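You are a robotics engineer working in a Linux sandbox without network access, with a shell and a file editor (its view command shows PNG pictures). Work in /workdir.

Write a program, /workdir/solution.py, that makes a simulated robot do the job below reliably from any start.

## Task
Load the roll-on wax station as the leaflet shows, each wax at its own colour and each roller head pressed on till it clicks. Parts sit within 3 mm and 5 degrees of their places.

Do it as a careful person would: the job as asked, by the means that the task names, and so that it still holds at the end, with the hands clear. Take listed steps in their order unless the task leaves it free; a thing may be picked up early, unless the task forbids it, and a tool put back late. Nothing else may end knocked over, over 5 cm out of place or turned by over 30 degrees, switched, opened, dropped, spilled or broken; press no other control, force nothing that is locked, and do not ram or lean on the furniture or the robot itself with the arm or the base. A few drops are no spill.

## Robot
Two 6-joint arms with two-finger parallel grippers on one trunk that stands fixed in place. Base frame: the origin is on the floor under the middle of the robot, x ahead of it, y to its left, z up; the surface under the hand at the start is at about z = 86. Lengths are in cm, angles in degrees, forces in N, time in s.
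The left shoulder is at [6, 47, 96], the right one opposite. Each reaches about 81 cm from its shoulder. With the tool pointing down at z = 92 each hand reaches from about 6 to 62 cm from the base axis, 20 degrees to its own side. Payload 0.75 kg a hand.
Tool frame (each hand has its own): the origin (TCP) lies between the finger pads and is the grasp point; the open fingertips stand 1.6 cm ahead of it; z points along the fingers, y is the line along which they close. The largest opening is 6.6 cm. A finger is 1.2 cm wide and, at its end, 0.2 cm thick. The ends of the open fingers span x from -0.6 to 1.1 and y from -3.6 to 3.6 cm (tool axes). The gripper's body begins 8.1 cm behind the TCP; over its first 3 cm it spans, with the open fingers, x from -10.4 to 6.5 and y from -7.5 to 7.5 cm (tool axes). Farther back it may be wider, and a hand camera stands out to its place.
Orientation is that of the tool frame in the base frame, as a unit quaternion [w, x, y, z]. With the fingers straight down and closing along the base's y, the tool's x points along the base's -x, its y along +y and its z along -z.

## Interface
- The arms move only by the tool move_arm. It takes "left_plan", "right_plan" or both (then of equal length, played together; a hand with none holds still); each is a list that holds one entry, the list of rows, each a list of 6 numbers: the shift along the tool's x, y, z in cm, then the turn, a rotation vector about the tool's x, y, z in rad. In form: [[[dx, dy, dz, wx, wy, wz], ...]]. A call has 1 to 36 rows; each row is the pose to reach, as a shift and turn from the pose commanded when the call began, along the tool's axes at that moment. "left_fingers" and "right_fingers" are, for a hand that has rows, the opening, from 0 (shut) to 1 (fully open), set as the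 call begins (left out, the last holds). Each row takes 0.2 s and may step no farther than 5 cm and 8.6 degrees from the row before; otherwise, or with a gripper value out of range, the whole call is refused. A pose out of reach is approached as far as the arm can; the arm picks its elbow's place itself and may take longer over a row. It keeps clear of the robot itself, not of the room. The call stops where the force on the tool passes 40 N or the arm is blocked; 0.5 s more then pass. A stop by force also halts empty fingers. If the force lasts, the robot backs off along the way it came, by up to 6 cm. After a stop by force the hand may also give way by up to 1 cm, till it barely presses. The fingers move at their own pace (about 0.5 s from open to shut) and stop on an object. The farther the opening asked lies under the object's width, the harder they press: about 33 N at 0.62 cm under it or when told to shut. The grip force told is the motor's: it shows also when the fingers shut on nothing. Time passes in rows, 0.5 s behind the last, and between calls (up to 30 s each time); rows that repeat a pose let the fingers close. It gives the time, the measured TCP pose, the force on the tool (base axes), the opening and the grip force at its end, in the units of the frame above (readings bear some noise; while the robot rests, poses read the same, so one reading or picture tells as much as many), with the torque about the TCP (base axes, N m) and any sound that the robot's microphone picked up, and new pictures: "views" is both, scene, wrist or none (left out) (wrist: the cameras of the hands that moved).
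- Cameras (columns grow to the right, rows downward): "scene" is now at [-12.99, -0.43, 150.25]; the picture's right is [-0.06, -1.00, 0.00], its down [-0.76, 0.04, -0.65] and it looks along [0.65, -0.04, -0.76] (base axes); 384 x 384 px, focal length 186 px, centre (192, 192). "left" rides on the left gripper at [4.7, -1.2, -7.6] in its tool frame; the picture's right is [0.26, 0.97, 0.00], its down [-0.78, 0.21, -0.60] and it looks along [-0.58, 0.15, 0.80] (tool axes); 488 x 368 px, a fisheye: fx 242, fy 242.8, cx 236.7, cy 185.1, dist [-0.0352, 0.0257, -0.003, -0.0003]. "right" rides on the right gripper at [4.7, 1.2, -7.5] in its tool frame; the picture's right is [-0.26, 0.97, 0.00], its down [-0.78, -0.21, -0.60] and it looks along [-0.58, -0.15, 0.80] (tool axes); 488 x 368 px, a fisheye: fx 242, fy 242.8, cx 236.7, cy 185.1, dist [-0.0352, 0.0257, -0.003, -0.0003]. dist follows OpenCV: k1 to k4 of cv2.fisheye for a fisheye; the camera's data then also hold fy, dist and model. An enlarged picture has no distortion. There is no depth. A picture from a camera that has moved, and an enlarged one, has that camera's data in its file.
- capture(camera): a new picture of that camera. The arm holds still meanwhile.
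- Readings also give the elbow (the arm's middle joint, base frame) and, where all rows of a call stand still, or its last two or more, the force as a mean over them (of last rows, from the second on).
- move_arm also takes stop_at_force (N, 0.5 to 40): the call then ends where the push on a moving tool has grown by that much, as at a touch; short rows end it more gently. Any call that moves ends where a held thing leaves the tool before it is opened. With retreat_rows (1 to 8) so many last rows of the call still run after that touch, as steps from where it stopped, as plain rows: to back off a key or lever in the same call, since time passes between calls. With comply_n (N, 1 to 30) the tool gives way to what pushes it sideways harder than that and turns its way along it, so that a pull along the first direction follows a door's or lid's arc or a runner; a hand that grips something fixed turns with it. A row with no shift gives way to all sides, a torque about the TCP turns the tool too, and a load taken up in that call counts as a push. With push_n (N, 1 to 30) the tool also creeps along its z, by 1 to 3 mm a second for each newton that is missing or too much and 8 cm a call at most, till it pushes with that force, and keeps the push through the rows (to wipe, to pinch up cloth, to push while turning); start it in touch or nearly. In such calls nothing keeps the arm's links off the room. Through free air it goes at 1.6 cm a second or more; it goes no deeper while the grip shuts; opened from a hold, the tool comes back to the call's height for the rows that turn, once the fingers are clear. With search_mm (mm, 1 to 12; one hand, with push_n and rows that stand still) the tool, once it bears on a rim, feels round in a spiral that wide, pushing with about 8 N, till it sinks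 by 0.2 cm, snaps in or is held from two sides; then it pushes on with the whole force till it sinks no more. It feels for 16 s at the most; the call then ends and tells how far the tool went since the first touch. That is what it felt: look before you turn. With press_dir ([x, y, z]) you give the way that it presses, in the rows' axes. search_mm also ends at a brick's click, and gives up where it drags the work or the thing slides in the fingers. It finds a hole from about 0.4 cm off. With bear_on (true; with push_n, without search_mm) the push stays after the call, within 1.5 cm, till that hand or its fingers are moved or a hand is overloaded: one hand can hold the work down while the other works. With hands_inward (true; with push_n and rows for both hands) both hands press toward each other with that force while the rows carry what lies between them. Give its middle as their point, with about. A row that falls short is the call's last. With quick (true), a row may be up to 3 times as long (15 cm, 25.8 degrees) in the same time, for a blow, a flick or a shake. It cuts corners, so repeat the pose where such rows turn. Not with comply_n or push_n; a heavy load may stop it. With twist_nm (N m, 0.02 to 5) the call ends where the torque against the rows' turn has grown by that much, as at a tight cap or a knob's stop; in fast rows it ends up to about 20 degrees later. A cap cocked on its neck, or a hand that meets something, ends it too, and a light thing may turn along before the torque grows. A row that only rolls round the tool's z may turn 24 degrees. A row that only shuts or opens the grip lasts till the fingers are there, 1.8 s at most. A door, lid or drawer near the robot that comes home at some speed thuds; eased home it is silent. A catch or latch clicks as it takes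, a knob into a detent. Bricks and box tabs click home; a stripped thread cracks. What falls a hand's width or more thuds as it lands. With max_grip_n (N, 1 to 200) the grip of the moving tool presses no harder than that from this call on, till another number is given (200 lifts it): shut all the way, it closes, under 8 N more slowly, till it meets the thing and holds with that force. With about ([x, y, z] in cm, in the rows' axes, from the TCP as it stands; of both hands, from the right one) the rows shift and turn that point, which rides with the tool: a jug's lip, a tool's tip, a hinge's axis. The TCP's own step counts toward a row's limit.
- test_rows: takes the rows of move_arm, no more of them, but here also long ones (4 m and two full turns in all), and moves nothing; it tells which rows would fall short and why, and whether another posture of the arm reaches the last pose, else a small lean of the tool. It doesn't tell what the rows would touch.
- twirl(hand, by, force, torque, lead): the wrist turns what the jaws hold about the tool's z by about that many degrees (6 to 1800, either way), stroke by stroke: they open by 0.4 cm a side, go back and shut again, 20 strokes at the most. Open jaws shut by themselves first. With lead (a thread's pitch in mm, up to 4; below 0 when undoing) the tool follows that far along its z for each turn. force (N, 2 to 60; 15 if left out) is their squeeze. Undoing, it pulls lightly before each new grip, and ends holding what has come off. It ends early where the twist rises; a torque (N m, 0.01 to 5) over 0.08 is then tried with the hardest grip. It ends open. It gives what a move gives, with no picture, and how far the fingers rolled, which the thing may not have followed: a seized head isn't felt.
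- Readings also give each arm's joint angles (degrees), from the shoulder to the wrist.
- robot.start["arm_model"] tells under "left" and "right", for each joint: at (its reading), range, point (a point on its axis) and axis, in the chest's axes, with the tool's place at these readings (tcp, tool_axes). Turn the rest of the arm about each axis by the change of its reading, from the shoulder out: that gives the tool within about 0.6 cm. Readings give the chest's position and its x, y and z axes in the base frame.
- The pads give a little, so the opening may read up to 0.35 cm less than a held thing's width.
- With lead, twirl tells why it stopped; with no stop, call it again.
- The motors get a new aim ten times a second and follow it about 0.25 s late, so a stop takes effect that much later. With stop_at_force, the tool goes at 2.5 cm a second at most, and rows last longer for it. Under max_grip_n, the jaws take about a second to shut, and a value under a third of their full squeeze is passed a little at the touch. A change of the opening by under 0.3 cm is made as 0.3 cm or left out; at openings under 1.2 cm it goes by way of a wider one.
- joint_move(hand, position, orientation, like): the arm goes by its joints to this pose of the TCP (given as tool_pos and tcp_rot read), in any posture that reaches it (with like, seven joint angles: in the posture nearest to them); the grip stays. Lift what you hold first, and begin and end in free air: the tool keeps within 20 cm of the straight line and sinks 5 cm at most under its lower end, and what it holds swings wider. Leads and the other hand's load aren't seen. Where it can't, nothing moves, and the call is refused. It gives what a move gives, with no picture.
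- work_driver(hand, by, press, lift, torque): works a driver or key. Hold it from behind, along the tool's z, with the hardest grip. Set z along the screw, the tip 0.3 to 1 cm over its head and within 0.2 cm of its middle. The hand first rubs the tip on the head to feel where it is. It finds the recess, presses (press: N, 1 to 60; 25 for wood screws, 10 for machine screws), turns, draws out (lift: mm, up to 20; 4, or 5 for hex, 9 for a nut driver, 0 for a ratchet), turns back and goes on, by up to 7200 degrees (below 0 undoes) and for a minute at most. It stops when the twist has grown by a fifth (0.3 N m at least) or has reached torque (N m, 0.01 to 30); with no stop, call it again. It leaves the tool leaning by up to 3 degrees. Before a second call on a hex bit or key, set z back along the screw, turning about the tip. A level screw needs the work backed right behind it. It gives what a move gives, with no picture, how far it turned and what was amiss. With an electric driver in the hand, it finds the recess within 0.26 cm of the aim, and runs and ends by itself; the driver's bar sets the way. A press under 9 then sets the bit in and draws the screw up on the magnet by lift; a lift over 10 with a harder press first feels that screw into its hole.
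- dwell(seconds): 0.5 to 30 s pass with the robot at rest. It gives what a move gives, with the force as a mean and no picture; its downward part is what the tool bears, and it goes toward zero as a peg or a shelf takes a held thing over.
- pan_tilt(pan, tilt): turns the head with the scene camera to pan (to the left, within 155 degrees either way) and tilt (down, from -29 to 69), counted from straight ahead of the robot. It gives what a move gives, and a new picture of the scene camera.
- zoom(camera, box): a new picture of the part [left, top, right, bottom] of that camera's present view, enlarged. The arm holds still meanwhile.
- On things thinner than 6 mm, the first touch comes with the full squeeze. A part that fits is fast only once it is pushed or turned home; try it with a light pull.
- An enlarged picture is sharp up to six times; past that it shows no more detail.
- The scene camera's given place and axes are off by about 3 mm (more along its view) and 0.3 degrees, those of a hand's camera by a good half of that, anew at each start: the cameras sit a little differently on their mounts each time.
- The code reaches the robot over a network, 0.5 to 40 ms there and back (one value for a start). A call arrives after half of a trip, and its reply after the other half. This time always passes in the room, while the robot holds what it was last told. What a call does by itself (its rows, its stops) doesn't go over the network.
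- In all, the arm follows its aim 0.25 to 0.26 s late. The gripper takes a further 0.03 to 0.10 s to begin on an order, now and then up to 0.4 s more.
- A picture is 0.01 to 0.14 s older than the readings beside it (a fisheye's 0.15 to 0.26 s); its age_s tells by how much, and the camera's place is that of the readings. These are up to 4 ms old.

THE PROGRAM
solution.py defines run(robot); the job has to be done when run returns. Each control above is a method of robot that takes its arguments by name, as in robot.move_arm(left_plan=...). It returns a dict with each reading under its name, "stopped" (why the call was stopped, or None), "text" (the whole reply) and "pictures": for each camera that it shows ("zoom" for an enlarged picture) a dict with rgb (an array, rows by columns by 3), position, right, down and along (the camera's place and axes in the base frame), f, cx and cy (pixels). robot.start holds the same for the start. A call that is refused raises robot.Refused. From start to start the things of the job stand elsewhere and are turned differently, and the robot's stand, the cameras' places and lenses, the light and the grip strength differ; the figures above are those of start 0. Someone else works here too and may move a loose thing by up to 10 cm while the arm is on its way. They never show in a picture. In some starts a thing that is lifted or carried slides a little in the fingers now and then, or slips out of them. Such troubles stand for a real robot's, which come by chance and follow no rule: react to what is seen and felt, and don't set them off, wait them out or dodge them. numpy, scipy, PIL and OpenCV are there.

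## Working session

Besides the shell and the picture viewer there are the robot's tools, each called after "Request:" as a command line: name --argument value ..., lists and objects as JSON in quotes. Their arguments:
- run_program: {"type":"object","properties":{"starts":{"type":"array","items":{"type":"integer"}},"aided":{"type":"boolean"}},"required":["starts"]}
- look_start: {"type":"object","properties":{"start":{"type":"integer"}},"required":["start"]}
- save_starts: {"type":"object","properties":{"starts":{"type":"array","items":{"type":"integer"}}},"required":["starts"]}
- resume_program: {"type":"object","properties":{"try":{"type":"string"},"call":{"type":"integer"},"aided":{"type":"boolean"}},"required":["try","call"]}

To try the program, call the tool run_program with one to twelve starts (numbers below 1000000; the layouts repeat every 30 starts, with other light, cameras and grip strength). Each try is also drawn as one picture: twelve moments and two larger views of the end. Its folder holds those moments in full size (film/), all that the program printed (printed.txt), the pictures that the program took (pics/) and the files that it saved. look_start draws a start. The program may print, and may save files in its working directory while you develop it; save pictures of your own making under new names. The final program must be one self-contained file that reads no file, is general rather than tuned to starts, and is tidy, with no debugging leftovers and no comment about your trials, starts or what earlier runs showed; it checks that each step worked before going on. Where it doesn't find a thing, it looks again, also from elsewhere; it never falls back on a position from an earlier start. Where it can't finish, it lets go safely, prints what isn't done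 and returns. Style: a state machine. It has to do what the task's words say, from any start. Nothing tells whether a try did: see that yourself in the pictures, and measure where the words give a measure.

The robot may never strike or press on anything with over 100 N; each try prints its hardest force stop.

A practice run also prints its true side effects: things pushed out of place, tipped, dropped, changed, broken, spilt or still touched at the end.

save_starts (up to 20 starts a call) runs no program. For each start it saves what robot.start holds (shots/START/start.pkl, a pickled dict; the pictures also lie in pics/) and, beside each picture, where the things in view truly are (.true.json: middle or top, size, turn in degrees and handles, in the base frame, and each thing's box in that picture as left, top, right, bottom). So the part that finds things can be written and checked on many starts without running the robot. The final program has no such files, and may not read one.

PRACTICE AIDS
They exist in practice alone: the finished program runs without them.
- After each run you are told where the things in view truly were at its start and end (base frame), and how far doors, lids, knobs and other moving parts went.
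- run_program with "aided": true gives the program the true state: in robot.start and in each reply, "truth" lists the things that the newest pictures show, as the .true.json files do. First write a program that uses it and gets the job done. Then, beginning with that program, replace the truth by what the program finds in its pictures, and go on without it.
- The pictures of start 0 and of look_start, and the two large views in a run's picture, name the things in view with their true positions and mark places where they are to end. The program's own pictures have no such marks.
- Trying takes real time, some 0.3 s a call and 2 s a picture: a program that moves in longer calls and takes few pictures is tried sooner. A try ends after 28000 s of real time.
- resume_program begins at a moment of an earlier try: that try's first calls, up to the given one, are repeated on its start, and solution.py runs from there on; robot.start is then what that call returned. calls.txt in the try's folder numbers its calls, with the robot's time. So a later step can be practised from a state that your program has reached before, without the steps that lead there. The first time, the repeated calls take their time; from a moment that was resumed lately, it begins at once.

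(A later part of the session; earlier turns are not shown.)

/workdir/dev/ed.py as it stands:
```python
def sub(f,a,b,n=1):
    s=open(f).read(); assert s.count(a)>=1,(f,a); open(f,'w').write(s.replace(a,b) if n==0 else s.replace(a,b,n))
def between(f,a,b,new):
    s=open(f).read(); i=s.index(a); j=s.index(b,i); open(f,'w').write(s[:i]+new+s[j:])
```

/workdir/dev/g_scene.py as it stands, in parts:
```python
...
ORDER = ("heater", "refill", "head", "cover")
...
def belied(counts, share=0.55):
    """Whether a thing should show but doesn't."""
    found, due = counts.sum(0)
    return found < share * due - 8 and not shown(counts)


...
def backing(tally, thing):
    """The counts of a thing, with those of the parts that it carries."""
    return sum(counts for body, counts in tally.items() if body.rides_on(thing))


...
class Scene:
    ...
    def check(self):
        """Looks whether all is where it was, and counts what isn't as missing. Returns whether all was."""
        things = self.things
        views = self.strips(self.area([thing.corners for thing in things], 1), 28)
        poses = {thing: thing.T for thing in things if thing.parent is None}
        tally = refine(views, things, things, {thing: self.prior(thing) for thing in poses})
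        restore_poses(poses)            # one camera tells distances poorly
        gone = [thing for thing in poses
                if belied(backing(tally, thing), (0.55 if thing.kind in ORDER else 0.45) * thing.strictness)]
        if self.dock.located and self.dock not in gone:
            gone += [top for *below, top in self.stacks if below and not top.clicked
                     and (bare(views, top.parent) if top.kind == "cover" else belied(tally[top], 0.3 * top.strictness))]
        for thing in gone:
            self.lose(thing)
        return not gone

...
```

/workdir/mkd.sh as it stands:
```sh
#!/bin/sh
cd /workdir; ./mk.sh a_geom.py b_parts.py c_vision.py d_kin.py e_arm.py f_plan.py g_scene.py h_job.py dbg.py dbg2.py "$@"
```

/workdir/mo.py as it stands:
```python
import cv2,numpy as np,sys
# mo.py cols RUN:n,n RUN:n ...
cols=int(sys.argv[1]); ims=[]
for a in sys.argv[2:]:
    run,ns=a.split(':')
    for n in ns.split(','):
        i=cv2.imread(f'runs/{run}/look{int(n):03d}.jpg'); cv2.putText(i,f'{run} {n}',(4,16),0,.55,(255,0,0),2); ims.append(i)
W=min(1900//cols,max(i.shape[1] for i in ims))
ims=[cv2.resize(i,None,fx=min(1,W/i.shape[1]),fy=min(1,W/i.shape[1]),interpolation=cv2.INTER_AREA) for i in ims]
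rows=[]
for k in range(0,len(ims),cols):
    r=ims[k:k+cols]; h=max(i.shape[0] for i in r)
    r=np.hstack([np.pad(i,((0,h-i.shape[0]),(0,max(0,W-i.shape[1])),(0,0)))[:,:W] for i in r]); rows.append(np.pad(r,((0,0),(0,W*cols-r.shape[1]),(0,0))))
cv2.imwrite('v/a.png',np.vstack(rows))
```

```bash
cd /workdir/dev; python3 - <<'E'
from ed import *
sub('g_scene.py','''        gone = [thing for thing in poses
                if belied(backing(tally, thing), (0.55 if thing.kind in ORDER else 0.45) * thing.strictness)]
''','''        gone = [thing for thing in poses if belied(backing(tally, thing), 0.55 * thing.strictness)]
''')
E
cd ..; ./mkd.sh; python3 -m pyflakes solution.py 2>/dev/null | head
```

```text
(no output)
```

Request:
run_program --starts '[31,33,35,38,40,41,42,45,46,47,48,49]'

```text
start 31: the program ran to its end; ended at 965 s after 714 calls; force stops 0; side effects: none; picture: runs/018_start31/film.png
truly, at the start (base frame, cm): wax heater dock middle [42.1, 28.5, 87.7], turned -101.0 degrees; cartridge heater middle [46.0, 8.4, 91.3], turned -115.0 degrees; honey wax refill middle [39.0, -12.5, 92.0], turned -92.0 degrees; dust cover middle [32.9, -22.1, 87.7], turned -92.0 degrees; cartridge heater middle [45.9, -2.9, 91.3], turned -92.0 degrees; rose wax refill middle [39.7, 7.1, 92.0], turned -92.0 degrees; dust cover middle [39.2, -19.5, 87.7], turned 168.0 degrees; cartridge heater middle [45.5, -12.7, 91.3], turned -92.0 degrees; azulene wax refill middle [39.2, -5.0, 92.0], turned -141.0 degrees; dust cover middle [43.0, -24.7, 87.7], turned -7.0 degrees; yellow roller head middle [33.3, -2.5, 87.8], turned -92.0 degrees; pink roller head middle [32.9, -12.2, 87.8], turned -92.0 degrees; blue roller head middle [33.6,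 7.3, 87.8], turned -92.0 degrees; waxing parts tray middle [39.7, -7.6, 86.4], turned -92.0 degrees; practice pad middle [59.5, 10.0, 87.1], turned -90.0 degrees; practice pad middle [59.5, -11.0, 87.1], turned -90.0 degrees
truly, at the end (base frame, cm): wax heater dock middle [42.1, 28.4, 87.7], turned -101.0 degrees; cartridge heater middle [41.6, 20.4, 92.3], turned -101.0 degrees; honey wax refill middle [44.6, 36.2, 94.6], turned 78.0 degrees; dust cover middle [43.0, 28.2, 101.2], turned -100.0 degrees; cartridge heater middle [43.1, 28.2, 92.3], turned -100.0 degrees; rose wax refill middle [43.0, 28.2, 94.6], turned -100.0 degrees; dust cover middle [41.6, 20.3, 101.1], turned -101.0 degrees; cartridge heater middle [44.6, 36.1, 92.3], turned 78.0 degrees; azulene wax refill middle [41.6, 20.3, 94.6], turned -101.0 degrees; dust cover middle [44.5, 36.1, 101.2], turned -101.0 degrees; yellow roller head middle [44.6, 36.2, 100.8], turned 78.0 degrees; pink roller head middle [43.0, 28.2, 100.8], turned -100.0 degrees; blue roller head middle [41.6, 20.3, 100.8], turned -101.0 degrees; wax station leaflet middle [38.7, 72.7, 99.3], turned -92.0 degrees
truly, parts that move: palettes drawer slides from 0 (shut) to 308 (open) mm: 0 at the start, 0 to 0 on the way, 0 at the end; bench scale tare button slides from 0 (shut) to 2 (open) mm: -0 at the start, -0 to -0 on the way, -0 at the end; sachets drawer slides from 0 (shut) to 308 (open) mm: 0 at the start, 0 to 0 on the way, 0 at the end
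The wax station is loaded.
real 1332 s, moves 19, troubles 0

start 33: the program ran to its end; ended at 1133 s after 835 calls; force stops 0; side effects: none; picture: runs/018_start33/film.png
truly, at the start (base frame, cm): wax heater dock middle [37.3, 30.7, 87.7], turned -96.0 degrees; cartridge heater middle [43.8, 9.3, 91.3], turned -87.0 degrees; honey wax refill middle [38.5, -8.5, 92.0], turned -90.0 degrees; dust cover middle [34.2, -22.1, 87.7], turned -73.0 degrees; cartridge heater middle [44.4, -0.5, 91.3], turned -87.0 degrees; rose wax refill middle [37.0, 4.5, 92.0], turned -5.0 degrees; dust cover middle [39.5, -20.4, 87.7], turned -87.0 degrees; cartridge heater middle [44.9, -10.3, 91.3], turned -87.0 degrees; azulene wax refill middle [37.9, -0.8, 92.0], turned -87.0 degrees; dust cover middle [45.7, -20.0, 87.7], turned -87.0 degrees; yellow roller head middle [30.9, -3.3, 87.5], turned 102.0 degrees; pink roller head middle [33.1, -13.2, 87.5], turned -143.0 degrees; blue roller head middle [31.2, 8.6, 87.8], turned -87.0 degrees; waxing parts tray middle [38.7, -5.7, 86.4], turned -87.0 degrees; practice pad middle [59.5, 10.0, 87.1], turned -90.0 degrees; open clay mask tub middle [58.0, 32.0, 87.5], turned -90.0 degrees
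truly, at the end (base frame, cm): wax heater dock middle [37.5, 30.6, 87.7], turned -98.0 degrees; cartridge heater middle [37.4, 22.5, 92.3], turned -98.0 degrees; honey wax refill middle [39.5, 38.4, 94.6], turned 81.0 degrees; dust cover middle [39.5, 38.3, 101.1], turned 82.0 degrees; cartridge heater middle [38.4, 30.4, 92.3], turned -98.0 degrees; rose wax refill middle [38.4, 30.4, 94.6], turned -98.0 degrees; dust cover middle [38.4, 30.4, 101.2], turned -97.0 degrees; cartridge heater middle [39.5, 38.4, 92.3], turned 82.0 degrees; azulene wax refill middle [37.4, 22.5, 94.6], turned -97.0 degrees; dust cover middle [37.3, 22.5, 101.1], turned -97.0 degrees; yellow roller head middle [39.5, 38.4, 100.8], turned 81.0 degrees; pink roller head middle [38.4, 30.4, 100.8], turned 83.0 degrees; blue roller head middle [37.4, 22.5, 100.8], turned -98.0 degrees; wax station leaflet middle [37.5, 68.8, 99.3], turned -87.0 degrees
truly, parts that move: palettes drawer slides from 0 (shut) to 308 (open) mm: 0 at the start, 0 to 0 on the way, 0 at the end; sachets drawer slides from 0 (shut) to 308 (open) mm: 0 at the start, 0 to 0 on the way, 0 at the end; bench scale tare button slides from 0 (shut) to 2 (open) mm: -0 at the start, -0 to -0 on the way, -0 at the end; lash cases drawer slides from 0 (shut) to 308 (open) mm: 0 at the start, 0 to 0 on the way, 0 at the end
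ENTER: the honey head doesn't go in
PICK: something has been moved
The wax station is loaded.
real 1522 s, moves 21, troubles 2

start 35: the program ran to its end; ended at 1175 s after 868 calls; force stops 0; side effects: none; picture: runs/018_start35/film.png
truly, at the start (base frame, cm): wax heater dock middle [32.9, 20.7, 87.7], turned -108.0 degrees; cartridge heater middle [38.8, -5.1, 91.3], turned -91.0 degrees; honey wax refill middle [31.8, -24.6, 92.0], turned -91.0 degrees; dust cover middle [25.9, -34.2, 87.7], turned -91.0 degrees; cartridge heater middle [38.5, -14.9, 91.3], turned -91.0 degrees; rose wax refill middle [32.6, -3.2, 92.0], turned 76.0 degrees; dust cover middle [32.1, -34.4, 87.7], turned -91.0 degrees; cartridge heater middle [38.3, -24.7, 91.3], turned -91.0 degrees; azulene wax refill middle [32.0, -14.8, 92.0], turned -91.0 degrees; dust cover middle [38.3, -34.5, 87.7], turned -91.0 degrees; yellow roller head middle [26.3, -17.4, 87.5], turned 54.0 degrees; pink roller head middle [25.7, -24.4, 87.8], turned -91.0 degrees; blue roller head middle [26.7, -1.6, 87.5], turned 165.0 degrees; wax station leaflet middle [34.6, 59.8, 99.3], turned -95.0 degrees; waxing parts tray middle [32.4, -19.7, 86.4], turned -91.0 degrees; mask bowl middle [55.0, 54.0, 89.1], turned 90.0 degrees
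truly, at the end (base frame, cm): wax heater dock middle [32.9, 20.7, 87.7], turned -108.0 degrees; cartridge heater middle [31.4, 12.7, 92.3], turned -108.0 degrees; honey wax refill middle [36.3, 28.0, 94.6], turned 71.0 degrees; dust cover middle [31.4, 12.7, 101.1], turned -108.0 degrees; cartridge heater middle [33.8, 20.4, 92.3], turned -108.0 degrees; rose wax refill middle [33.7, 20.4, 94.6], turned 72.0 degrees; dust cover middle [33.7, 20.4, 101.1], turned -108.0 degrees; cartridge heater middle [36.3, 28.0, 92.3], turned 71.0 degrees; azulene wax refill middle [31.4, 12.7, 94.6], turned -109.0 degrees; dust cover middle [36.2, 28.0, 101.1], turned 71.0 degrees; yellow roller head middle [36.3, 28.0, 100.8], turned 71.0 degrees; pink roller head middle [33.7, 20.4, 100.8], turned -108.0 degrees; blue roller head middle [31.4, 12.7, 100.8], turned 72.0 degrees; wax station leaflet middle [34.6, 59.8, 99.3], turned -95.0 degrees; waxing parts tray middle [32.5, -19.7, 86.4], turned -91.0 degrees; facial sponge middle [52.0, -40.0, 87.2]
truly, parts that move: palettes drawer slides from 0 (shut) to 308 (open) mm: 0 at the start, 0 to 0 on the way, 0 at the end; sachets drawer slides from 0 (shut) to 308 (open) mm: 0 at the start, 0 to 0 on the way, 0 at the end; bench scale tare button slides from 0 (shut) to 2 (open) mm: -0 at the start, -0 to -0 on the way, -0 at the end; ampoules drawer slides from 0 (shut) to 308 (open) mm: 0 at the start, 0 to 0 on the way, 0 at the end
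The wax station is loaded.
real 1624 s, moves 22, troubles 0

start 38: the program ran to its end; ended at 779 s after 580 calls; force stops 0; side effects: none; picture: runs/018_start38/film.png
truly, at the start (base frame, cm): wax heater dock middle [33.8, 35.2, 87.7], turned 108.0 degrees; cartridge heater middle [39.6, 10.6, 91.3], turned -93.0 degrees; honey wax refill middle [33.3, -11.2, 92.0], turned -67.0 degrees; dust cover middle [26.0, -18.2, 87.7], turned -93.0 degrees; cartridge heater middle [39.1, 0.8, 91.3], turned -93.0 degrees; rose wax refill middle [33.1, 10.9, 92.0], turned -93.0 degrees; dust cover middle [32.2, -18.5, 87.7], turned -93.0 degrees; cartridge heater middle [38.6, -9.0, 91.3], turned -93.0 degrees; azulene wax refill middle [32.6, 1.1, 92.0], turned -93.0 degrees; dust cover middle [40.0, -21.3, 87.7], turned 76.0 degrees; yellow roller head middle [25.4, 0.5, 87.6], turned -137.0 degrees; pink roller head middle [26.1, -8.4, 87.8], turned -93.0 degrees; blue roller head middle [27.0, 11.2, 87.8], turned -93.0 degrees; waxing parts tray middle [32.9, -3.8, 86.4], turned -93.0 degrees; practice pad middle [54.5, 15.0, 87.1], turned -90.0 degrees; practice pad middle [54.5, -6.0, 87.1], turned -90.0 degrees
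truly, at the end (base frame, cm): wax heater dock middle [33.8, 35.2, 87.7], turned 108.0 degrees; cartridge heater middle [35.4, 27.3, 92.3], turned -72.0 degrees; honey wax refill middle [35.4, 27.3, 94.6], turned -71.0 degrees; dust cover middle [35.4, 27.3, 101.1], turned -71.0 degrees; cartridge heater middle [32.9, 34.9, 92.3], turned -72.0 degrees; rose wax refill middle [32.9, 34.9, 94.6], turned -72.0 degrees; dust cover middle [32.9, 34.9, 101.2], turned -72.0 degrees; cartridge heater middle [30.3, 42.5, 92.3], turned 108.0 degrees; azulene wax refill middle [30.4, 42.5, 94.6], turned 109.0 degrees; dust cover middle [30.3, 42.5, 101.1], turned -71.0 degrees; yellow roller head middle [35.4, 27.3, 100.8], turned 109.0 degrees; pink roller head middle [32.9, 34.9, 100.8], turned -72.0 degrees; blue roller head middle [30.4, 42.5, 100.8], turned -72.0 degrees; open clay mask tub middle [53.0, 37.0, 87.5], turned -90.0 degrees; wax station leaflet middle [33.9, 73.6, 99.3], turned -84.0 degrees; facial sponge middle [52.0, -25.0, 87.2]
truly, parts that move: palettes drawer slides from 0 (shut) to 308 (open) mm: 0 at the start, 0 to 0 on the way, 0 at the end; bench scale tare button slides from 0 (shut) to 2 (open) mm: -0 at the start, -0 to -0 on the way, -0 at the end; sachets drawer slides from 0 (shut) to 308 (open) mm: 0 at the start, 0 to 0 on the way, 0 at the end; lash cases drawer slides from 0 (shut) to 308 (open) mm: 0 at the start, 0 to 0 on the way, 0 at the end; ampoules drawer slides from 0 (shut) to 308 (open) mm: 0 at the start, 0 to 0 on the way, 0 at the end
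The wax station is loaded.
real 1156 s, moves 15, troubles 0

start 40: the program ran to its end; ended at 1084 s after 805 calls; force stops 0; side effects: none; picture: runs/018_start40/film.png
truly, at the start (base frame, cm): wax heater dock middle [45.9, 31.9, 87.7], turned -92.0 degrees; cartridge heater middle [48.9, 9.6, 91.3], turned -86.0 degrees; honey wax refill middle [43.0, -8.7, 92.0], turned 21.0 degrees; dust cover middle [38.7, -20.6, 87.7], turned -86.0 degrees; cartridge heater middle [49.5, -0.2, 91.3], turned -86.0 degrees; rose wax refill middle [42.4, 6.2, 92.0], turned 46.0 degrees; dust cover middle [44.7, -22.7, 87.7], turned 3.0 degrees; cartridge heater middle [50.2, -10.0, 91.3], turned -86.0 degrees; azulene wax refill middle [43.0, -0.7, 92.0], turned -86.0 degrees; dust cover middle [44.3, -16.4, 87.7], turned -51.0 degrees; yellow roller head middle [36.9, -1.1, 87.8], turned -86.0 degrees; pink roller head middle [37.6, -10.9, 87.8], turned -86.0 degrees; blue roller head middle [36.3, 8.7, 87.8], turned -86.0 degrees; waxing parts tray middle [43.9, -5.5, 86.4], turned -86.0 degrees; wiping cloth middle [65.7, -56.7, 86.3], its own corners [[74.6, -66.1, 86.3], [75.1, -48.4, 86.5], [57.4, -47.7, 86.3], [56.9, -65.4, 86.4]], 100% lying open; practice pad middle [64.5, 10.0, 87.1], turned -90.0 degrees
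truly, at the end (base frame, cm): wax heater dock middle [45.9, 31.9, 87.7], turned -92.0 degrees; cartridge heater middle [46.7, 23.9, 92.3], turned -92.0 degrees; honey wax refill middle [47.1, 40.0, 94.6], turned -92.0 degrees; dust cover middle [46.8, 31.8, 101.1], turned 89.0 degrees; cartridge heater middle [46.9, 31.9, 92.3], turned 88.0 degrees; rose wax refill middle [46.8, 31.8, 94.6], turned 88.0 degrees; dust cover middle [47.2, 40.0, 101.2], turned 88.0 degrees; cartridge heater middle [47.2, 40.0, 92.3], turned 88.0 degrees; azulene wax refill middle [46.8, 23.9, 94.6], turned -91.0 degrees; dust cover middle [46.8, 23.9, 101.1], turned 89.0 degrees; yellow roller head middle [47.1, 40.0, 100.8], turned 87.0 degrees; pink roller head middle [46.8, 31.8, 100.8], turned -91.0 degrees; blue roller head middle [46.8, 23.9, 100.8], turned -91.0 degrees
truly, parts that move: palettes drawer slides from 0 (shut) to 308 (open) mm: 0 at the start, 0 to 0 on the way, 0 at the end; bench scale tare button slides from 0 (shut) to 2 (open) mm: -0 at the start, -0 to -0 on the way, -0 at the end; sachets drawer slides from 0 (shut) to 308 (open) mm: 0 at the start, 0 to 0 on the way, 0 at the end; lash cases drawer slides from 0 (shut) to 308 (open) mm: 0 at the start, 0 to 0 on the way, 0 at the end
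PICK: missed the azulene head
The wax station is loaded.
real 1434 s, moves 20, troubles 1

start 41: the program ran to its end; ended at 1108 s after 824 calls; force stops 0; side effects: none; picture: runs/018_start41/film.png
truly, at the start (base frame, cm): wax heater dock middle [36.0, 21.4, 87.7], turned 69.0 degrees; cartridge heater middle [39.9, -1.4, 91.3], turned -91.0 degrees; honey wax refill middle [26.7, -16.3, 92.0], turned -39.0 degrees; dust cover middle [27.1, -30.6, 87.7], turned -91.0 degrees; cartridge heater middle [39.7, -11.2, 91.3], turned -91.0 degrees; rose wax refill middle [33.4, -1.3, 92.0], turned -91.0 degrees; dust cover middle [33.3, -30.7, 87.7], turned -91.0 degrees; cartridge heater middle [38.3, -23.1, 91.3], turned 89.0 degrees; azulene wax refill middle [33.2, -11.1, 92.0], turned -91.0 degrees; dust cover middle [39.5, -30.8, 87.7], turned -91.0 degrees; yellow roller head middle [28.2, -8.8, 87.5], turned 149.0 degrees; pink roller head middle [28.0, -24.6, 87.5], turned 4.0 degrees; blue roller head middle [27.3, -1.2, 87.8], turned -91.0 degrees; waxing parts tray middle [33.6, -16.0, 86.4], turned -91.0 degrees; practice pad middle [54.5, 0.0, 87.1], turned -90.0 degrees; practice pad middle [54.5, -21.0, 87.1], turned -90.0 degrees
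truly, at the end (base frame, cm): wax heater dock middle [36.0, 21.4, 87.7], turned 69.0 degrees; cartridge heater middle [32.2, 14.2, 92.3], turned -110.0 degrees; honey wax refill middle [32.2, 14.2, 94.6], turned -110.0 degrees; dust cover middle [32.1, 14.2, 101.2], turned -111.0 degrees; cartridge heater middle [35.1, 21.7, 92.3], turned -111.0 degrees; rose wax refill middle [35.0, 21.7, 94.6], turned -110.0 degrees; dust cover middle [35.1, 21.6, 101.1], turned -110.0 degrees; cartridge heater middle [37.9, 29.3, 92.3], turned -111.0 degrees; azulene wax refill middle [37.9, 29.3, 94.6], turned 68.0 degrees; dust cover middle [37.9, 29.3, 101.1], turned 67.0 degrees; yellow roller head middle [32.2, 14.2, 100.8], turned -111.0 degrees; pink roller head middle [35.0, 21.7, 100.8], turned 69.0 degrees; blue roller head middle [37.9, 29.3, 100.8], turned 67.0 degrees; wax station leaflet middle [38.0, 59.4, 99.3], turned -90.0 degrees; waxing parts tray middle [33.6, -16.0, 86.4], turned -91.0 degrees; facial sponge middle [52.0, -40.0, 87.2]
truly, parts that move: palettes drawer slides from 0 (shut) to 308 (open) mm: 0 at the start, 0 to 0 on the way, 0 at the end; sachets drawer slides from 0 (shut) to 308 (open) mm: 0 at the start, 0 to 0 on the way, 0 at the end; bench scale tare button slides from 0 (shut) to 2 (open) mm: -0 at the start, -0 to -0 on the way, -0 at the end; lash cases drawer slides from 0 (shut) to 308 (open) mm: 0 at the start, 0 to 0 on the way, 0 at the end
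The wax station is loaded.
real 1501 s, moves 23, troubles 0

start 42: the program ran to its end; ended at 927 s after 701 calls; force stops 0; side effects: none; picture: runs/018_start42/film.png
truly, at the start (base frame, cm): wax heater dock middle [37.2, 31.4, 87.7], turned 111.0 degrees; cartridge heater middle [44.9, 8.9, 91.3], turned -92.0 degrees; honey wax refill middle [36.0, -13.5, 92.0], turned 124.0 degrees; dust cover middle [31.5, -20.0, 87.7], turned -92.0 degrees; cartridge heater middle [44.5, -0.9, 91.3], turned -92.0 degrees; rose wax refill middle [38.4, 9.1, 92.0], turned -92.0 degrees; dust cover middle [37.7, -20.3, 87.7], turned -92.0 degrees; cartridge heater middle [44.1, -10.7, 91.3], turned -92.0 degrees; azulene wax refill middle [38.0, -0.7, 92.0], turned -92.0 degrees; dust cover middle [43.9, -20.5, 87.7], turned -92.0 degrees; yellow roller head middle [31.2, -2.2, 87.5], turned 179.0 degrees; pink roller head middle [30.1, -10.4, 87.5], turned 93.0 degrees; blue roller head middle [32.3, 9.4, 87.8], turned -92.0 degrees; waxing parts tray middle [38.3, -5.6, 86.4], turned -92.0 degrees; practice pad middle [59.5, 10.0, 87.1], turned -90.0 degrees; open clay mask tub middle [58.0, 32.0, 87.5], turned -90.0 degrees
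truly, at the end (base frame, cm): wax heater dock middle [37.2, 31.4, 87.7], turned 111.0 degrees; cartridge heater middle [39.2, 23.5, 92.3], turned -69.0 degrees; honey wax refill middle [39.2, 23.5, 94.6], turned 111.0 degrees; dust cover middle [39.2, 23.4, 101.1], turned -68.0 degrees; cartridge heater middle [36.3, 31.0, 92.3], turned -69.0 degrees; rose wax refill middle [36.3, 30.9, 94.6], turned -69.0 degrees; dust cover middle [36.3, 30.9, 101.1], turned -68.0 degrees; cartridge heater middle [33.4, 38.5, 92.3], turned 112.0 degrees; azulene wax refill middle [33.5, 38.4, 94.6], turned 112.0 degrees; dust cover middle [33.5, 38.4, 101.2], turned -69.0 degrees; yellow roller head middle [39.2, 23.5, 100.8], turned 111.0 degrees; pink roller head middle [36.3, 30.9, 100.8], turned 112.0 degrees; blue roller head middle [33.5, 38.4, 100.8], turned -69.0 degrees; wax station leaflet middle [39.5, 69.7, 99.3], turned -91.0 degrees
truly, parts that move: palettes drawer slides from 0 (shut) to 308 (open) mm: 0 at the start, 0 to 0 on the way, 0 at the end; bench scale tare button slides from 0 (shut) to 2 (open) mm: -0 at the start, -0 to -0 on the way, -0 at the end; sachets drawer slides from 0 (shut) to 308 (open) mm: 0 at the start, 0 to 0 on the way, 0 at the end; lash cases drawer slides from 0 (shut) to 308 (open) mm: 0 at the start, 0 to 0 on the way, 0 at the end
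The wax station is loaded.
real 1302 s, moves 19, troubles 0

start 45: the program ran to its end; ended at 1126 s after 784 calls; force stops 0; side effects: none; picture: runs/018_start45/film.png
truly, at the start (base frame, cm): wax heater dock middle [38.5, 26.4, 87.7], turned -92.0 degrees; cartridge heater middle [42.8, -0.8, 91.3], turned 83.0 degrees; honey wax refill middle [33.1, -18.0, 92.0], turned -94.0 degrees; dust cover middle [26.7, -27.3, 87.7], turned -94.0 degrees; cartridge heater middle [39.8, -11.0, 91.3], turned 178.0 degrees; rose wax refill middle [34.6, 1.6, 92.0], turned -94.0 degrees; dust cover middle [32.9, -27.8, 87.7], turned -94.0 degrees; cartridge heater middle [38.9, -20.4, 91.3], turned 71.0 degrees; azulene wax refill middle [33.9, -8.2, 92.0], turned -94.0 degrees; dust cover middle [39.1, -28.2, 87.7], turned -94.0 degrees; yellow roller head middle [27.8, -7.7, 87.8], turned -94.0 degrees; pink roller head middle [28.5, -14.0, 87.5], turned -128.0 degrees; blue roller head middle [27.9, -2.5, 87.5], turned -18.0 degrees; waxing parts tray middle [34.0, -13.1, 86.4], turned -94.0 degrees; practice pad middle [54.5, -16.0, 87.1], turned -90.0 degrees; practice pad middle [54.5, 5.0, 87.1], turned -90.0 degrees
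truly, at the end (base frame, cm): wax heater dock middle [38.5, 26.4, 87.7], turned -92.0 degrees; cartridge heater middle [39.3, 18.4, 92.3], turned 88.0 degrees; honey wax refill middle [39.8, 34.3, 94.6], turned 87.0 degrees; dust cover middle [39.3, 18.2, 101.1], turned -91.0 degrees; cartridge heater middle [39.5, 26.4, 92.3], turned -92.0 degrees; rose wax refill middle [39.4, 26.3, 94.6], turned -91.0 degrees; dust cover middle [39.5, 26.4, 101.1], turned -92.0 degrees; cartridge heater middle [39.8, 34.3, 92.3], turned 88.0 degrees; azulene wax refill middle [39.3, 18.3, 94.6], turned -92.0 degrees; dust cover middle [39.8, 34.3, 101.2], turned 87.0 degrees; yellow roller head middle [39.8, 34.3, 100.8], turned 88.0 degrees; pink roller head middle [39.4, 26.3, 100.8], turned 89.0 degrees; blue roller head middle [39.3, 18.3, 100.8], turned 89.0 degrees; wax station leaflet middle [32.8, 66.4, 99.3], turned -88.0 degrees; waxing parts tray middle [34.1, -12.9, 86.4], turned -95.0 degrees; facial sponge middle [52.0, -35.0, 87.2]
truly, parts that move: palettes drawer slides from 0 (shut) to 308 (open) mm: 0 at the start, 0 to 0 on the way, 0 at the end; bench scale tare button slides from 0 (shut) to 2 (open) mm: -0 at the start, -0 to -0 on the way, -0 at the end; sachets drawer slides from 0 (shut) to 308 (open) mm: 0 at the start, 0 to 0 on the way, 0 at the end; ampoules drawer slides from 0 (shut) to 308 (open) mm: 0 at the start, 0 to 0 on the way, 0 at the end
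The wax station is loaded.
real 1527 s, moves 20, troubles 0

start 46: the program ran to its end; ended at 871 s after 652 calls; force stops 0; side effects: none; picture: runs/018_start46/film.png
truly, at the start (base frame, cm): wax heater dock middle [33.2, 35.1, 87.7], turned -89.0 degrees; cartridge heater middle [41.1, 11.6, 91.3], turned -92.0 degrees; honey wax refill middle [32.7, -8.4, 92.0], turned 116.0 degrees; dust cover middle [28.0, -17.4, 87.7], turned -92.0 degrees; cartridge heater middle [40.8, 1.8, 91.3], turned -92.0 degrees; rose wax refill middle [34.6, 11.8, 92.0], turned -92.0 degrees; dust cover middle [34.2, -17.6, 87.7], turned -92.0 degrees; cartridge heater middle [41.6, -6.5, 91.3], turned -72.0 degrees; azulene wax refill middle [35.1, 6.0, 92.0], turned -8.0 degrees; dust cover middle [40.4, -21.2, 87.7], turned 13.0 degrees; yellow roller head middle [28.2, 2.2, 87.8], turned -92.0 degrees; pink roller head middle [27.9, -7.6, 87.8], turned -92.0 degrees; blue roller head middle [28.5, 12.0, 87.8], turned -92.0 degrees; waxing parts tray middle [34.6, -2.9, 86.4], turned -92.0 degrees; open clay mask tub middle [53.0, 37.0, 87.5], turned -90.0 degrees; practice pad middle [54.5, 15.0, 87.1], turned -90.0 degrees
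truly, at the end (base frame, cm): wax heater dock middle [33.2, 35.1, 87.7], turned -89.0 degrees; cartridge heater middle [34.3, 27.2, 92.3], turned -89.0 degrees; honey wax refill middle [34.1, 43.1, 94.6], turned -90.0 degrees; dust cover middle [34.3, 27.1, 101.1], turned -89.0 degrees; cartridge heater middle [34.2, 35.1, 92.3], turned -89.0 degrees; rose wax refill middle [34.2, 35.0, 94.6], turned -89.0 degrees; dust cover middle [34.2, 35.0, 101.1], turned -89.0 degrees; cartridge heater middle [34.1, 43.1, 92.3], turned 90.0 degrees; azulene wax refill middle [34.3, 27.2, 94.6], turned -89.0 degrees; dust cover middle [34.1, 43.1, 101.1], turned -90.0 degrees; yellow roller head middle [34.1, 43.1, 100.8], turned 90.0 degrees; pink roller head middle [34.2, 35.0, 100.8], turned -89.0 degrees; blue roller head middle [34.3, 27.2, 100.8], turned -89.0 degrees; open clay mask tub middle [53.0, 37.0, 87.5], turned -90.0 degrees; facial sponge middle [52.0, -25.0, 87.2]; facial sponge middle [55.0, -34.0, 87.2]
truly, parts that move: palettes drawer slides from 0 (shut) to 308 (open) mm: 0 at the start, 0 to 0 on the way, 0 at the end; bench scale tare button slides from 0 (shut) to 2 (open) mm: -0 at the start, -0 to -0 on the way, -0 at the end; sachets drawer slides from 0 (shut) to 308 (open) mm: 0 at the start, 0 to 0 on the way, 0 at the end
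PICK: something has been moved
ENTER: the seat of the cover isn't where it was
The wax station is loaded.
real 1233 s, moves 17, troubles 2

start 47: the program ran to its end; ended at 1170 s after 858 calls; force stops 0; side effects: none; picture: runs/018_start47/film.png
truly, at the start (base frame, cm): wax heater dock middle [39.1, 17.0, 87.7], turned 83.0 degrees; cartridge heater middle [41.1, -4.3, 91.3], turned -89.0 degrees; honey wax refill middle [35.0, -24.0, 92.0], turned -89.0 degrees; dust cover middle [29.4, -33.9, 87.7], turned -89.0 degrees; cartridge heater middle [41.3, -14.1, 91.3], turned -89.0 degrees; rose wax refill middle [27.4, -13.1, 92.0], turned -88.0 degrees; dust cover middle [35.6, -33.8, 87.7], turned -89.0 degrees; cartridge heater middle [41.5, -23.9, 91.3], turned -89.0 degrees; azulene wax refill middle [35.0, -10.7, 92.0], turned 137.0 degrees; dust cover middle [41.8, -33.7, 87.7], turned -89.0 degrees; yellow roller head middle [34.3, -17.2, 87.5], turned 15.0 degrees; pink roller head middle [28.9, -24.1, 87.8], turned -89.0 degrees; blue roller head middle [30.8, -3.7, 87.5], turned -89.0 degrees; waxing parts tray middle [35.4, -19.1, 86.4], turned -89.0 degrees; practice pad middle [54.5, 0.0, 87.1], turned -90.0 degrees; practice pad middle [54.5, -21.0, 87.1], turned -90.0 degrees
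truly, at the end (base frame, cm): wax heater dock middle [39.1, 17.0, 87.7], turned 83.0 degrees; cartridge heater middle [37.1, 9.1, 92.3], turned -97.0 degrees; honey wax refill middle [37.2, 9.1, 94.6], turned -97.0 degrees; dust cover middle [38.9, 24.9, 101.1], turned 84.0 degrees; cartridge heater middle [38.0, 17.1, 92.3], turned -97.0 degrees; rose wax refill middle [38.0, 17.1, 94.6], turned -97.0 degrees; dust cover middle [38.0, 17.1, 101.1], turned -96.0 degrees; cartridge heater middle [39.0, 25.0, 92.3], turned 83.0 degrees; azulene wax refill middle [38.9, 24.9, 94.6], turned -97.0 degrees; dust cover middle [37.2, 9.1, 101.1], turned -97.0 degrees; yellow roller head middle [37.2, 9.1, 100.8], turned 84.0 degrees; pink roller head middle [38.0, 17.1, 100.8], turned -97.0 degrees; blue roller head middle [38.9, 24.9, 100.8], turned -96.0 degrees; wax station leaflet middle [35.0, 56.0, 99.3], turned -99.0 degrees; waxing parts tray middle [35.4, -19.0, 86.4], turned -89.0 degrees; facial sponge middle [52.0, -40.0, 87.2]
truly, parts that move: palettes drawer slides from 0 (shut) to 308 (open) mm: 0 at the start, 0 to 0 on the way, 0 at the end; bench scale tare button slides from 0 (shut) to 2 (open) mm: -0 at the start, -0 to -0 on the way, -0 at the end; sachets drawer slides from 0 (shut) to 308 (open) mm: 0 at the start, 0 to 0 on the way, 0 at the end; ampoules drawer slides from 0 (shut) to 308 (open) mm: 0 at the start, 0 to 0 on the way, 0 at the end
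The wax station is loaded.
real 1535 s, moves 22, troubles 0

start 48: the program ran to its end; ended at 1150 s after 817 calls; force stops 0; side effects: none; picture: runs/018_start48/film.png
truly, at the start (base frame, cm): wax heater dock middle [42.7, 29.9, 87.7], turned -95.0 degrees; cartridge heater middle [45.3, 3.1, 91.3], turned -91.0 degrees; honey wax refill middle [38.5, -16.3, 92.0], turned -91.0 degrees; dust cover middle [32.6, -26.0, 87.7], turned -91.0 degrees; cartridge heater middle [45.1, -6.7, 91.3], turned -91.0 degrees; rose wax refill middle [35.5, 6.7, 92.0], turned 13.0 degrees; dust cover middle [38.8, -26.2, 87.7], turned -91.0 degrees; cartridge heater middle [45.0, -16.5, 91.3], turned -91.0 degrees; azulene wax refill middle [37.5, -8.4, 92.0], turned 169.0 degrees; dust cover middle [45.0, -26.3, 87.7], turned -91.0 degrees; yellow roller head middle [32.1, -14.7, 87.5], turned -42.0 degrees; pink roller head middle [32.9, -20.5, 87.5], turned -2.0 degrees; blue roller head middle [32.2, -3.3, 87.5], turned 85.0 degrees; waxing parts tray middle [39.0, -11.5, 86.4], turned -91.0 degrees; practice pad middle [59.5, -11.0, 87.1], turned -90.0 degrees; facial sponge middle [57.0, -30.0, 87.2]
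truly, at the end (base frame, cm): wax heater dock middle [42.7, 29.9, 87.7], turned -95.0 degrees; cartridge heater middle [43.0, 21.8, 92.3], turned -95.0 degrees; honey wax refill middle [44.3, 37.8, 94.6], turned 85.0 degrees; dust cover middle [43.0, 21.8, 101.1], turned -94.0 degrees; cartridge heater middle [43.8, 29.7, 92.3], turned -95.0 degrees; rose wax refill middle [43.7, 29.7, 94.6], turned -95.0 degrees; dust cover middle [43.7, 29.8, 101.2], turned -95.0 degrees; cartridge heater middle [44.4, 37.8, 92.3], turned 85.0 degrees; azulene wax refill middle [43.0, 21.8, 94.6], turned -94.0 degrees; dust cover middle [44.4, 37.8, 101.1], turned 84.0 degrees; yellow roller head middle [44.3, 37.8, 100.8], turned -96.0 degrees; pink roller head middle [43.7, 29.7, 100.8], turned 85.0 degrees; blue roller head middle [43.0, 21.8, 100.8], turned 86.0 degrees; wax station leaflet middle [37.8, 70.7, 99.3], turned -94.0 degrees; waxing parts tray middle [39.1, -11.4, 86.4], turned -91.0 degrees
truly, parts that move: palettes drawer slides from 0 (shut) to 308 (open) mm: 0 at the start, 0 to 0 on the way, 0 at the end; bench scale tare button slides from 0 (shut) to 2 (open) mm: -0 at the start, -0 to -0 on the way, -0 at the end; sachets drawer slides from 0 (shut) to 308 (open) mm: 0 at the start, 0 to 0 on the way, 0 at the end; lash cases drawer slides from 0 (shut) to 308 (open) mm: 0 at the start, 0 to 0 on the way, 0 at the end; ampoules drawer slides from 0 (shut) to 308 (open) mm: 0 at the start, 0 to 0 on the way, 0 at the end
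The wax station is loaded.
real 1535 s, moves 22, troubles 0

start 49: the program ran to its end; ended at 1529 s after 1308 calls; force stops 0; side effects: none; picture: runs/018_start49/film.png
truly, at the start (base frame, cm): wax heater dock middle [32.6, 37.2, 87.7], turned 91.0 degrees; cartridge heater middle [40.7, 11.6, 91.3], turned -96.0 degrees; honey wax refill middle [31.3, -5.8, 92.0], turned -67.0 degrees; dust cover middle [26.0, -16.1, 87.7], turned -91.0 degrees; cartridge heater middle [38.7, 3.1, 91.3], turned -91.0 degrees; rose wax refill middle [32.4, 13.1, 92.0], turned -91.0 degrees; dust cover middle [32.2, -16.3, 87.7], turned -91.0 degrees; cartridge heater middle [38.4, -6.7, 91.3], turned -91.0 degrees; azulene wax refill middle [31.2, 3.2, 92.0], turned -166.0 degrees; dust cover middle [38.4, -16.5, 87.7], turned -91.0 degrees; yellow roller head middle [26.1, 3.5, 87.8], turned -91.0 degrees; pink roller head middle [25.1, -8.9, 87.5], turned -173.0 degrees; blue roller head middle [28.0, 11.2, 87.5], turned 130.0 degrees; waxing parts tray middle [32.6, -1.6, 86.4], turned -91.0 degrees; practice pad middle [54.5, -6.0, 87.1], turned -90.0 degrees; facial sponge middle [52.0, -25.0, 87.2]
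truly, at the end (base frame, cm): wax heater dock middle [32.6, 37.2, 87.7], turned 91.0 degrees; cartridge heater middle [31.8, 29.1, 92.3], turned -89.0 degrees; honey wax refill middle [31.8, 29.0, 94.6], turned -88.0 degrees; dust cover middle [26.0, -16.2, 87.7], turned -92.0 degrees; cartridge heater middle [31.6, 37.1, 92.3], turned -89.0 degrees; rose wax refill middle [31.1, 16.6, 92.0], turned 180.0 degrees; dust cover middle [32.2, -16.3, 87.7], turned -92.0 degrees; cartridge heater middle [31.5, 45.2, 92.3], turned 92.0 degrees; azulene wax refill middle [31.2, 3.2, 92.0], turned -166.0 degrees; dust cover middle [38.4, -16.5, 87.7], turned -92.0 degrees; yellow roller head middle [26.1, 3.4, 87.8], turned -92.0 degrees; pink roller head middle [25.1, -9.0, 87.5], turned -173.0 degrees; blue roller head middle [28.1, 11.2, 87.5], turned 130.0 degrees; open clay mask tub middle [53.0, 37.0, 87.5], turned -90.0 degrees; facial sponge middle [52.0, -25.0, 87.2]; facial sponge middle [55.0, -34.0, 87.2]
truly, parts that move: palettes drawer slides from 0 (shut) to 308 (open) mm: 0 at the start, 0 to 0 on the way, 0 at the end; sachets drawer slides from 0 (shut) to 308 (open) mm: 0 at the start, 0 to 0 on the way, 0 at the end; bench scale tare button slides from 0 (shut) to 2 (open) mm: -0 at the start, -0 to -0 on the way, -0 at the end
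ENTER: the rose refill has shifted in the fingers
ENTER: the rose refill has shifted in the fingers
ENTER: the rose refill has shifted in the fingers
ENTER: the rose refill has shifted in the fingers
ENTER: the rose refill has shifted in the fingers
ENTER: the rose refill has shifted in the fingers
ENTER: the rose refill has shifted in the fingers
ENTER: the rose refill has shifted in the fingers
ENTER: the rose refill has shifted in the fingers
ENTER: the rose refill has shifted in the fingers
ENTER: the rose refill has shifted in the fingers
ENTER: the rose refill has shifted in the fingers
ENTER: the rose refill has shifted in the fingers
ENTER: the rose refill has shifted in the fingers
ENTER: the rose refill has shifted in the fingers
ENTER: the rose refill has shifted in the fingers
ENTER: the rose refill has shifted in the fingers
ENTER: the rose refill has shifted in the fingers
ENTER: the rose refill has shifted in the fingers
ENTER: the rose refill has shifted in the fingers
ENTER: the rose refill has shifted in the fingers
PICK: the rose refill isn't where it was
ENTER: the rose refill has shifted in the fingers
ENTER: the rose refill has shifted in the fingers
ENTER: the rose refill has shifted in the fingers
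Not done: honey head, honey cover, rose refill, rose head, rose cover, azulene refill, azulene head, azulene cover
real 2305 s, moves 29, troubles 25
```

```bash
cd /workdir; grep -n -B3 "TROUBLE" runs/018_start49/trace.txt | grep -E "look#" | sed -E 's/mis \[[^]]*\] //' | cut -c1-330 | head -5; grep MOVE runs/018_start49/trace.txt | cut -c1-130 | sed -n '4,9p'
```

```text
89-278   look#37 l all 583/866+716/845 | dock [.02 .03 .02][.2 -.2 .2] 127/147+87/88 | heater [.01 -.02 -.02][0 -0 -.2] 114/118+170/170 | tool [.07 .04 -.05][.1 -.2 -0] 13/56+0/24 | hold [.08 .04 -.07][-.2 .2 .2] 64/172+100/161 BELIED rose refill 64/172+100/161
90-282   look#38 l all 481/734+666/828 | dock [0 0 .02][.2 -.1 -0] 124/146+92/95 | heater [.01 -.01 .02][-.2 -.2 .2] 106/117+129/130 | tool [-.08 -.06 -.04][-.1 .3 -.1] 12/56+0/27 | hold [.01 -.02 -.01][.2 -.2 .1] 65/172+80/160 BELIED rose refill 65/172+80/160
111-328   look#48 l all 582/846+715/843 | dock [.01 .01 .02][.2 -.2 0] 131/155+87/88 | heater [.01 -.02 -.03][0 -0 -.1] 115/119+167/169 | tool [.06 .06 -.02][.1 -.1 0] 11/53+0/22 | hold [.04 .04 -.13][.2 .1 .4] 62/170+101/162 BELIED rose refill 62/170+101/162
112-332   look#49 l all 458/711+700/843 | dock [0 0 .02][.2 -.1 -0] 132/159+108/111 | heater [.01 -.01 .03][-.2 -.2 .2] 98/107+129/129 | tool [-.07 -.13 -.07][-.2 .1 -0] 12/53+0/26 | hold [.01 -0 -.01][.1 -.2 .2] 62/170+93/161 BELIED rose refill 62/170+93/161
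133-378   look#59 l all 570/851+720/845 | dock [.02 .01 .01][.2 -.2 .1] 119/146+87/88 | heater [.02 -.02 -.03][0 -0 -0] 113/119+170/170 | tool [.06 .04 -.01][.1 -.1 -0] 10/55+0/24 | hold [.06 .03 -.14][.4 -.2 .3] 64/171+102/161 BELIED rose refill 64/171+102/161
213 MOVE honey refill [30.82 -5.53 92] left final [31.17 29.37 89] tilt 30 w 2.2 cost 0.6 call 125 real 527
260 MOVE rose refill [31.94 13.37 92] left final [30.99 37.38 88.99] tilt 20 w 2.2 cost 0.1 call 166 real 576
310 MOVE rose refill [30.68 16.89 92.02] left final [30.98 37.39 89.04] tilt 20 w 2.2 cost 0.2 call 211 real 641
360 MOVE rose refill [30.52 16.91 92.03] left final [30.97 37.39 89.05] tilt 20 w 2.2 cost 0.2 call 258 real 703
410 MOVE rose refill [30.67 16.96 92.03] left final [30.97 37.39 89.04] tilt 19 w 2.2 cost 0.2 call 305 real 766
460 MOVE rose refill [30.55 16.89 92.02] left final [30.98 37.38 89.04] tilt 20 w 2.2 cost 0.2 call 352 real 828
```

```bash
cd /workdir; python3 mo.py 2 018_start49:37,38,35,31
```

```text
(no output)
```

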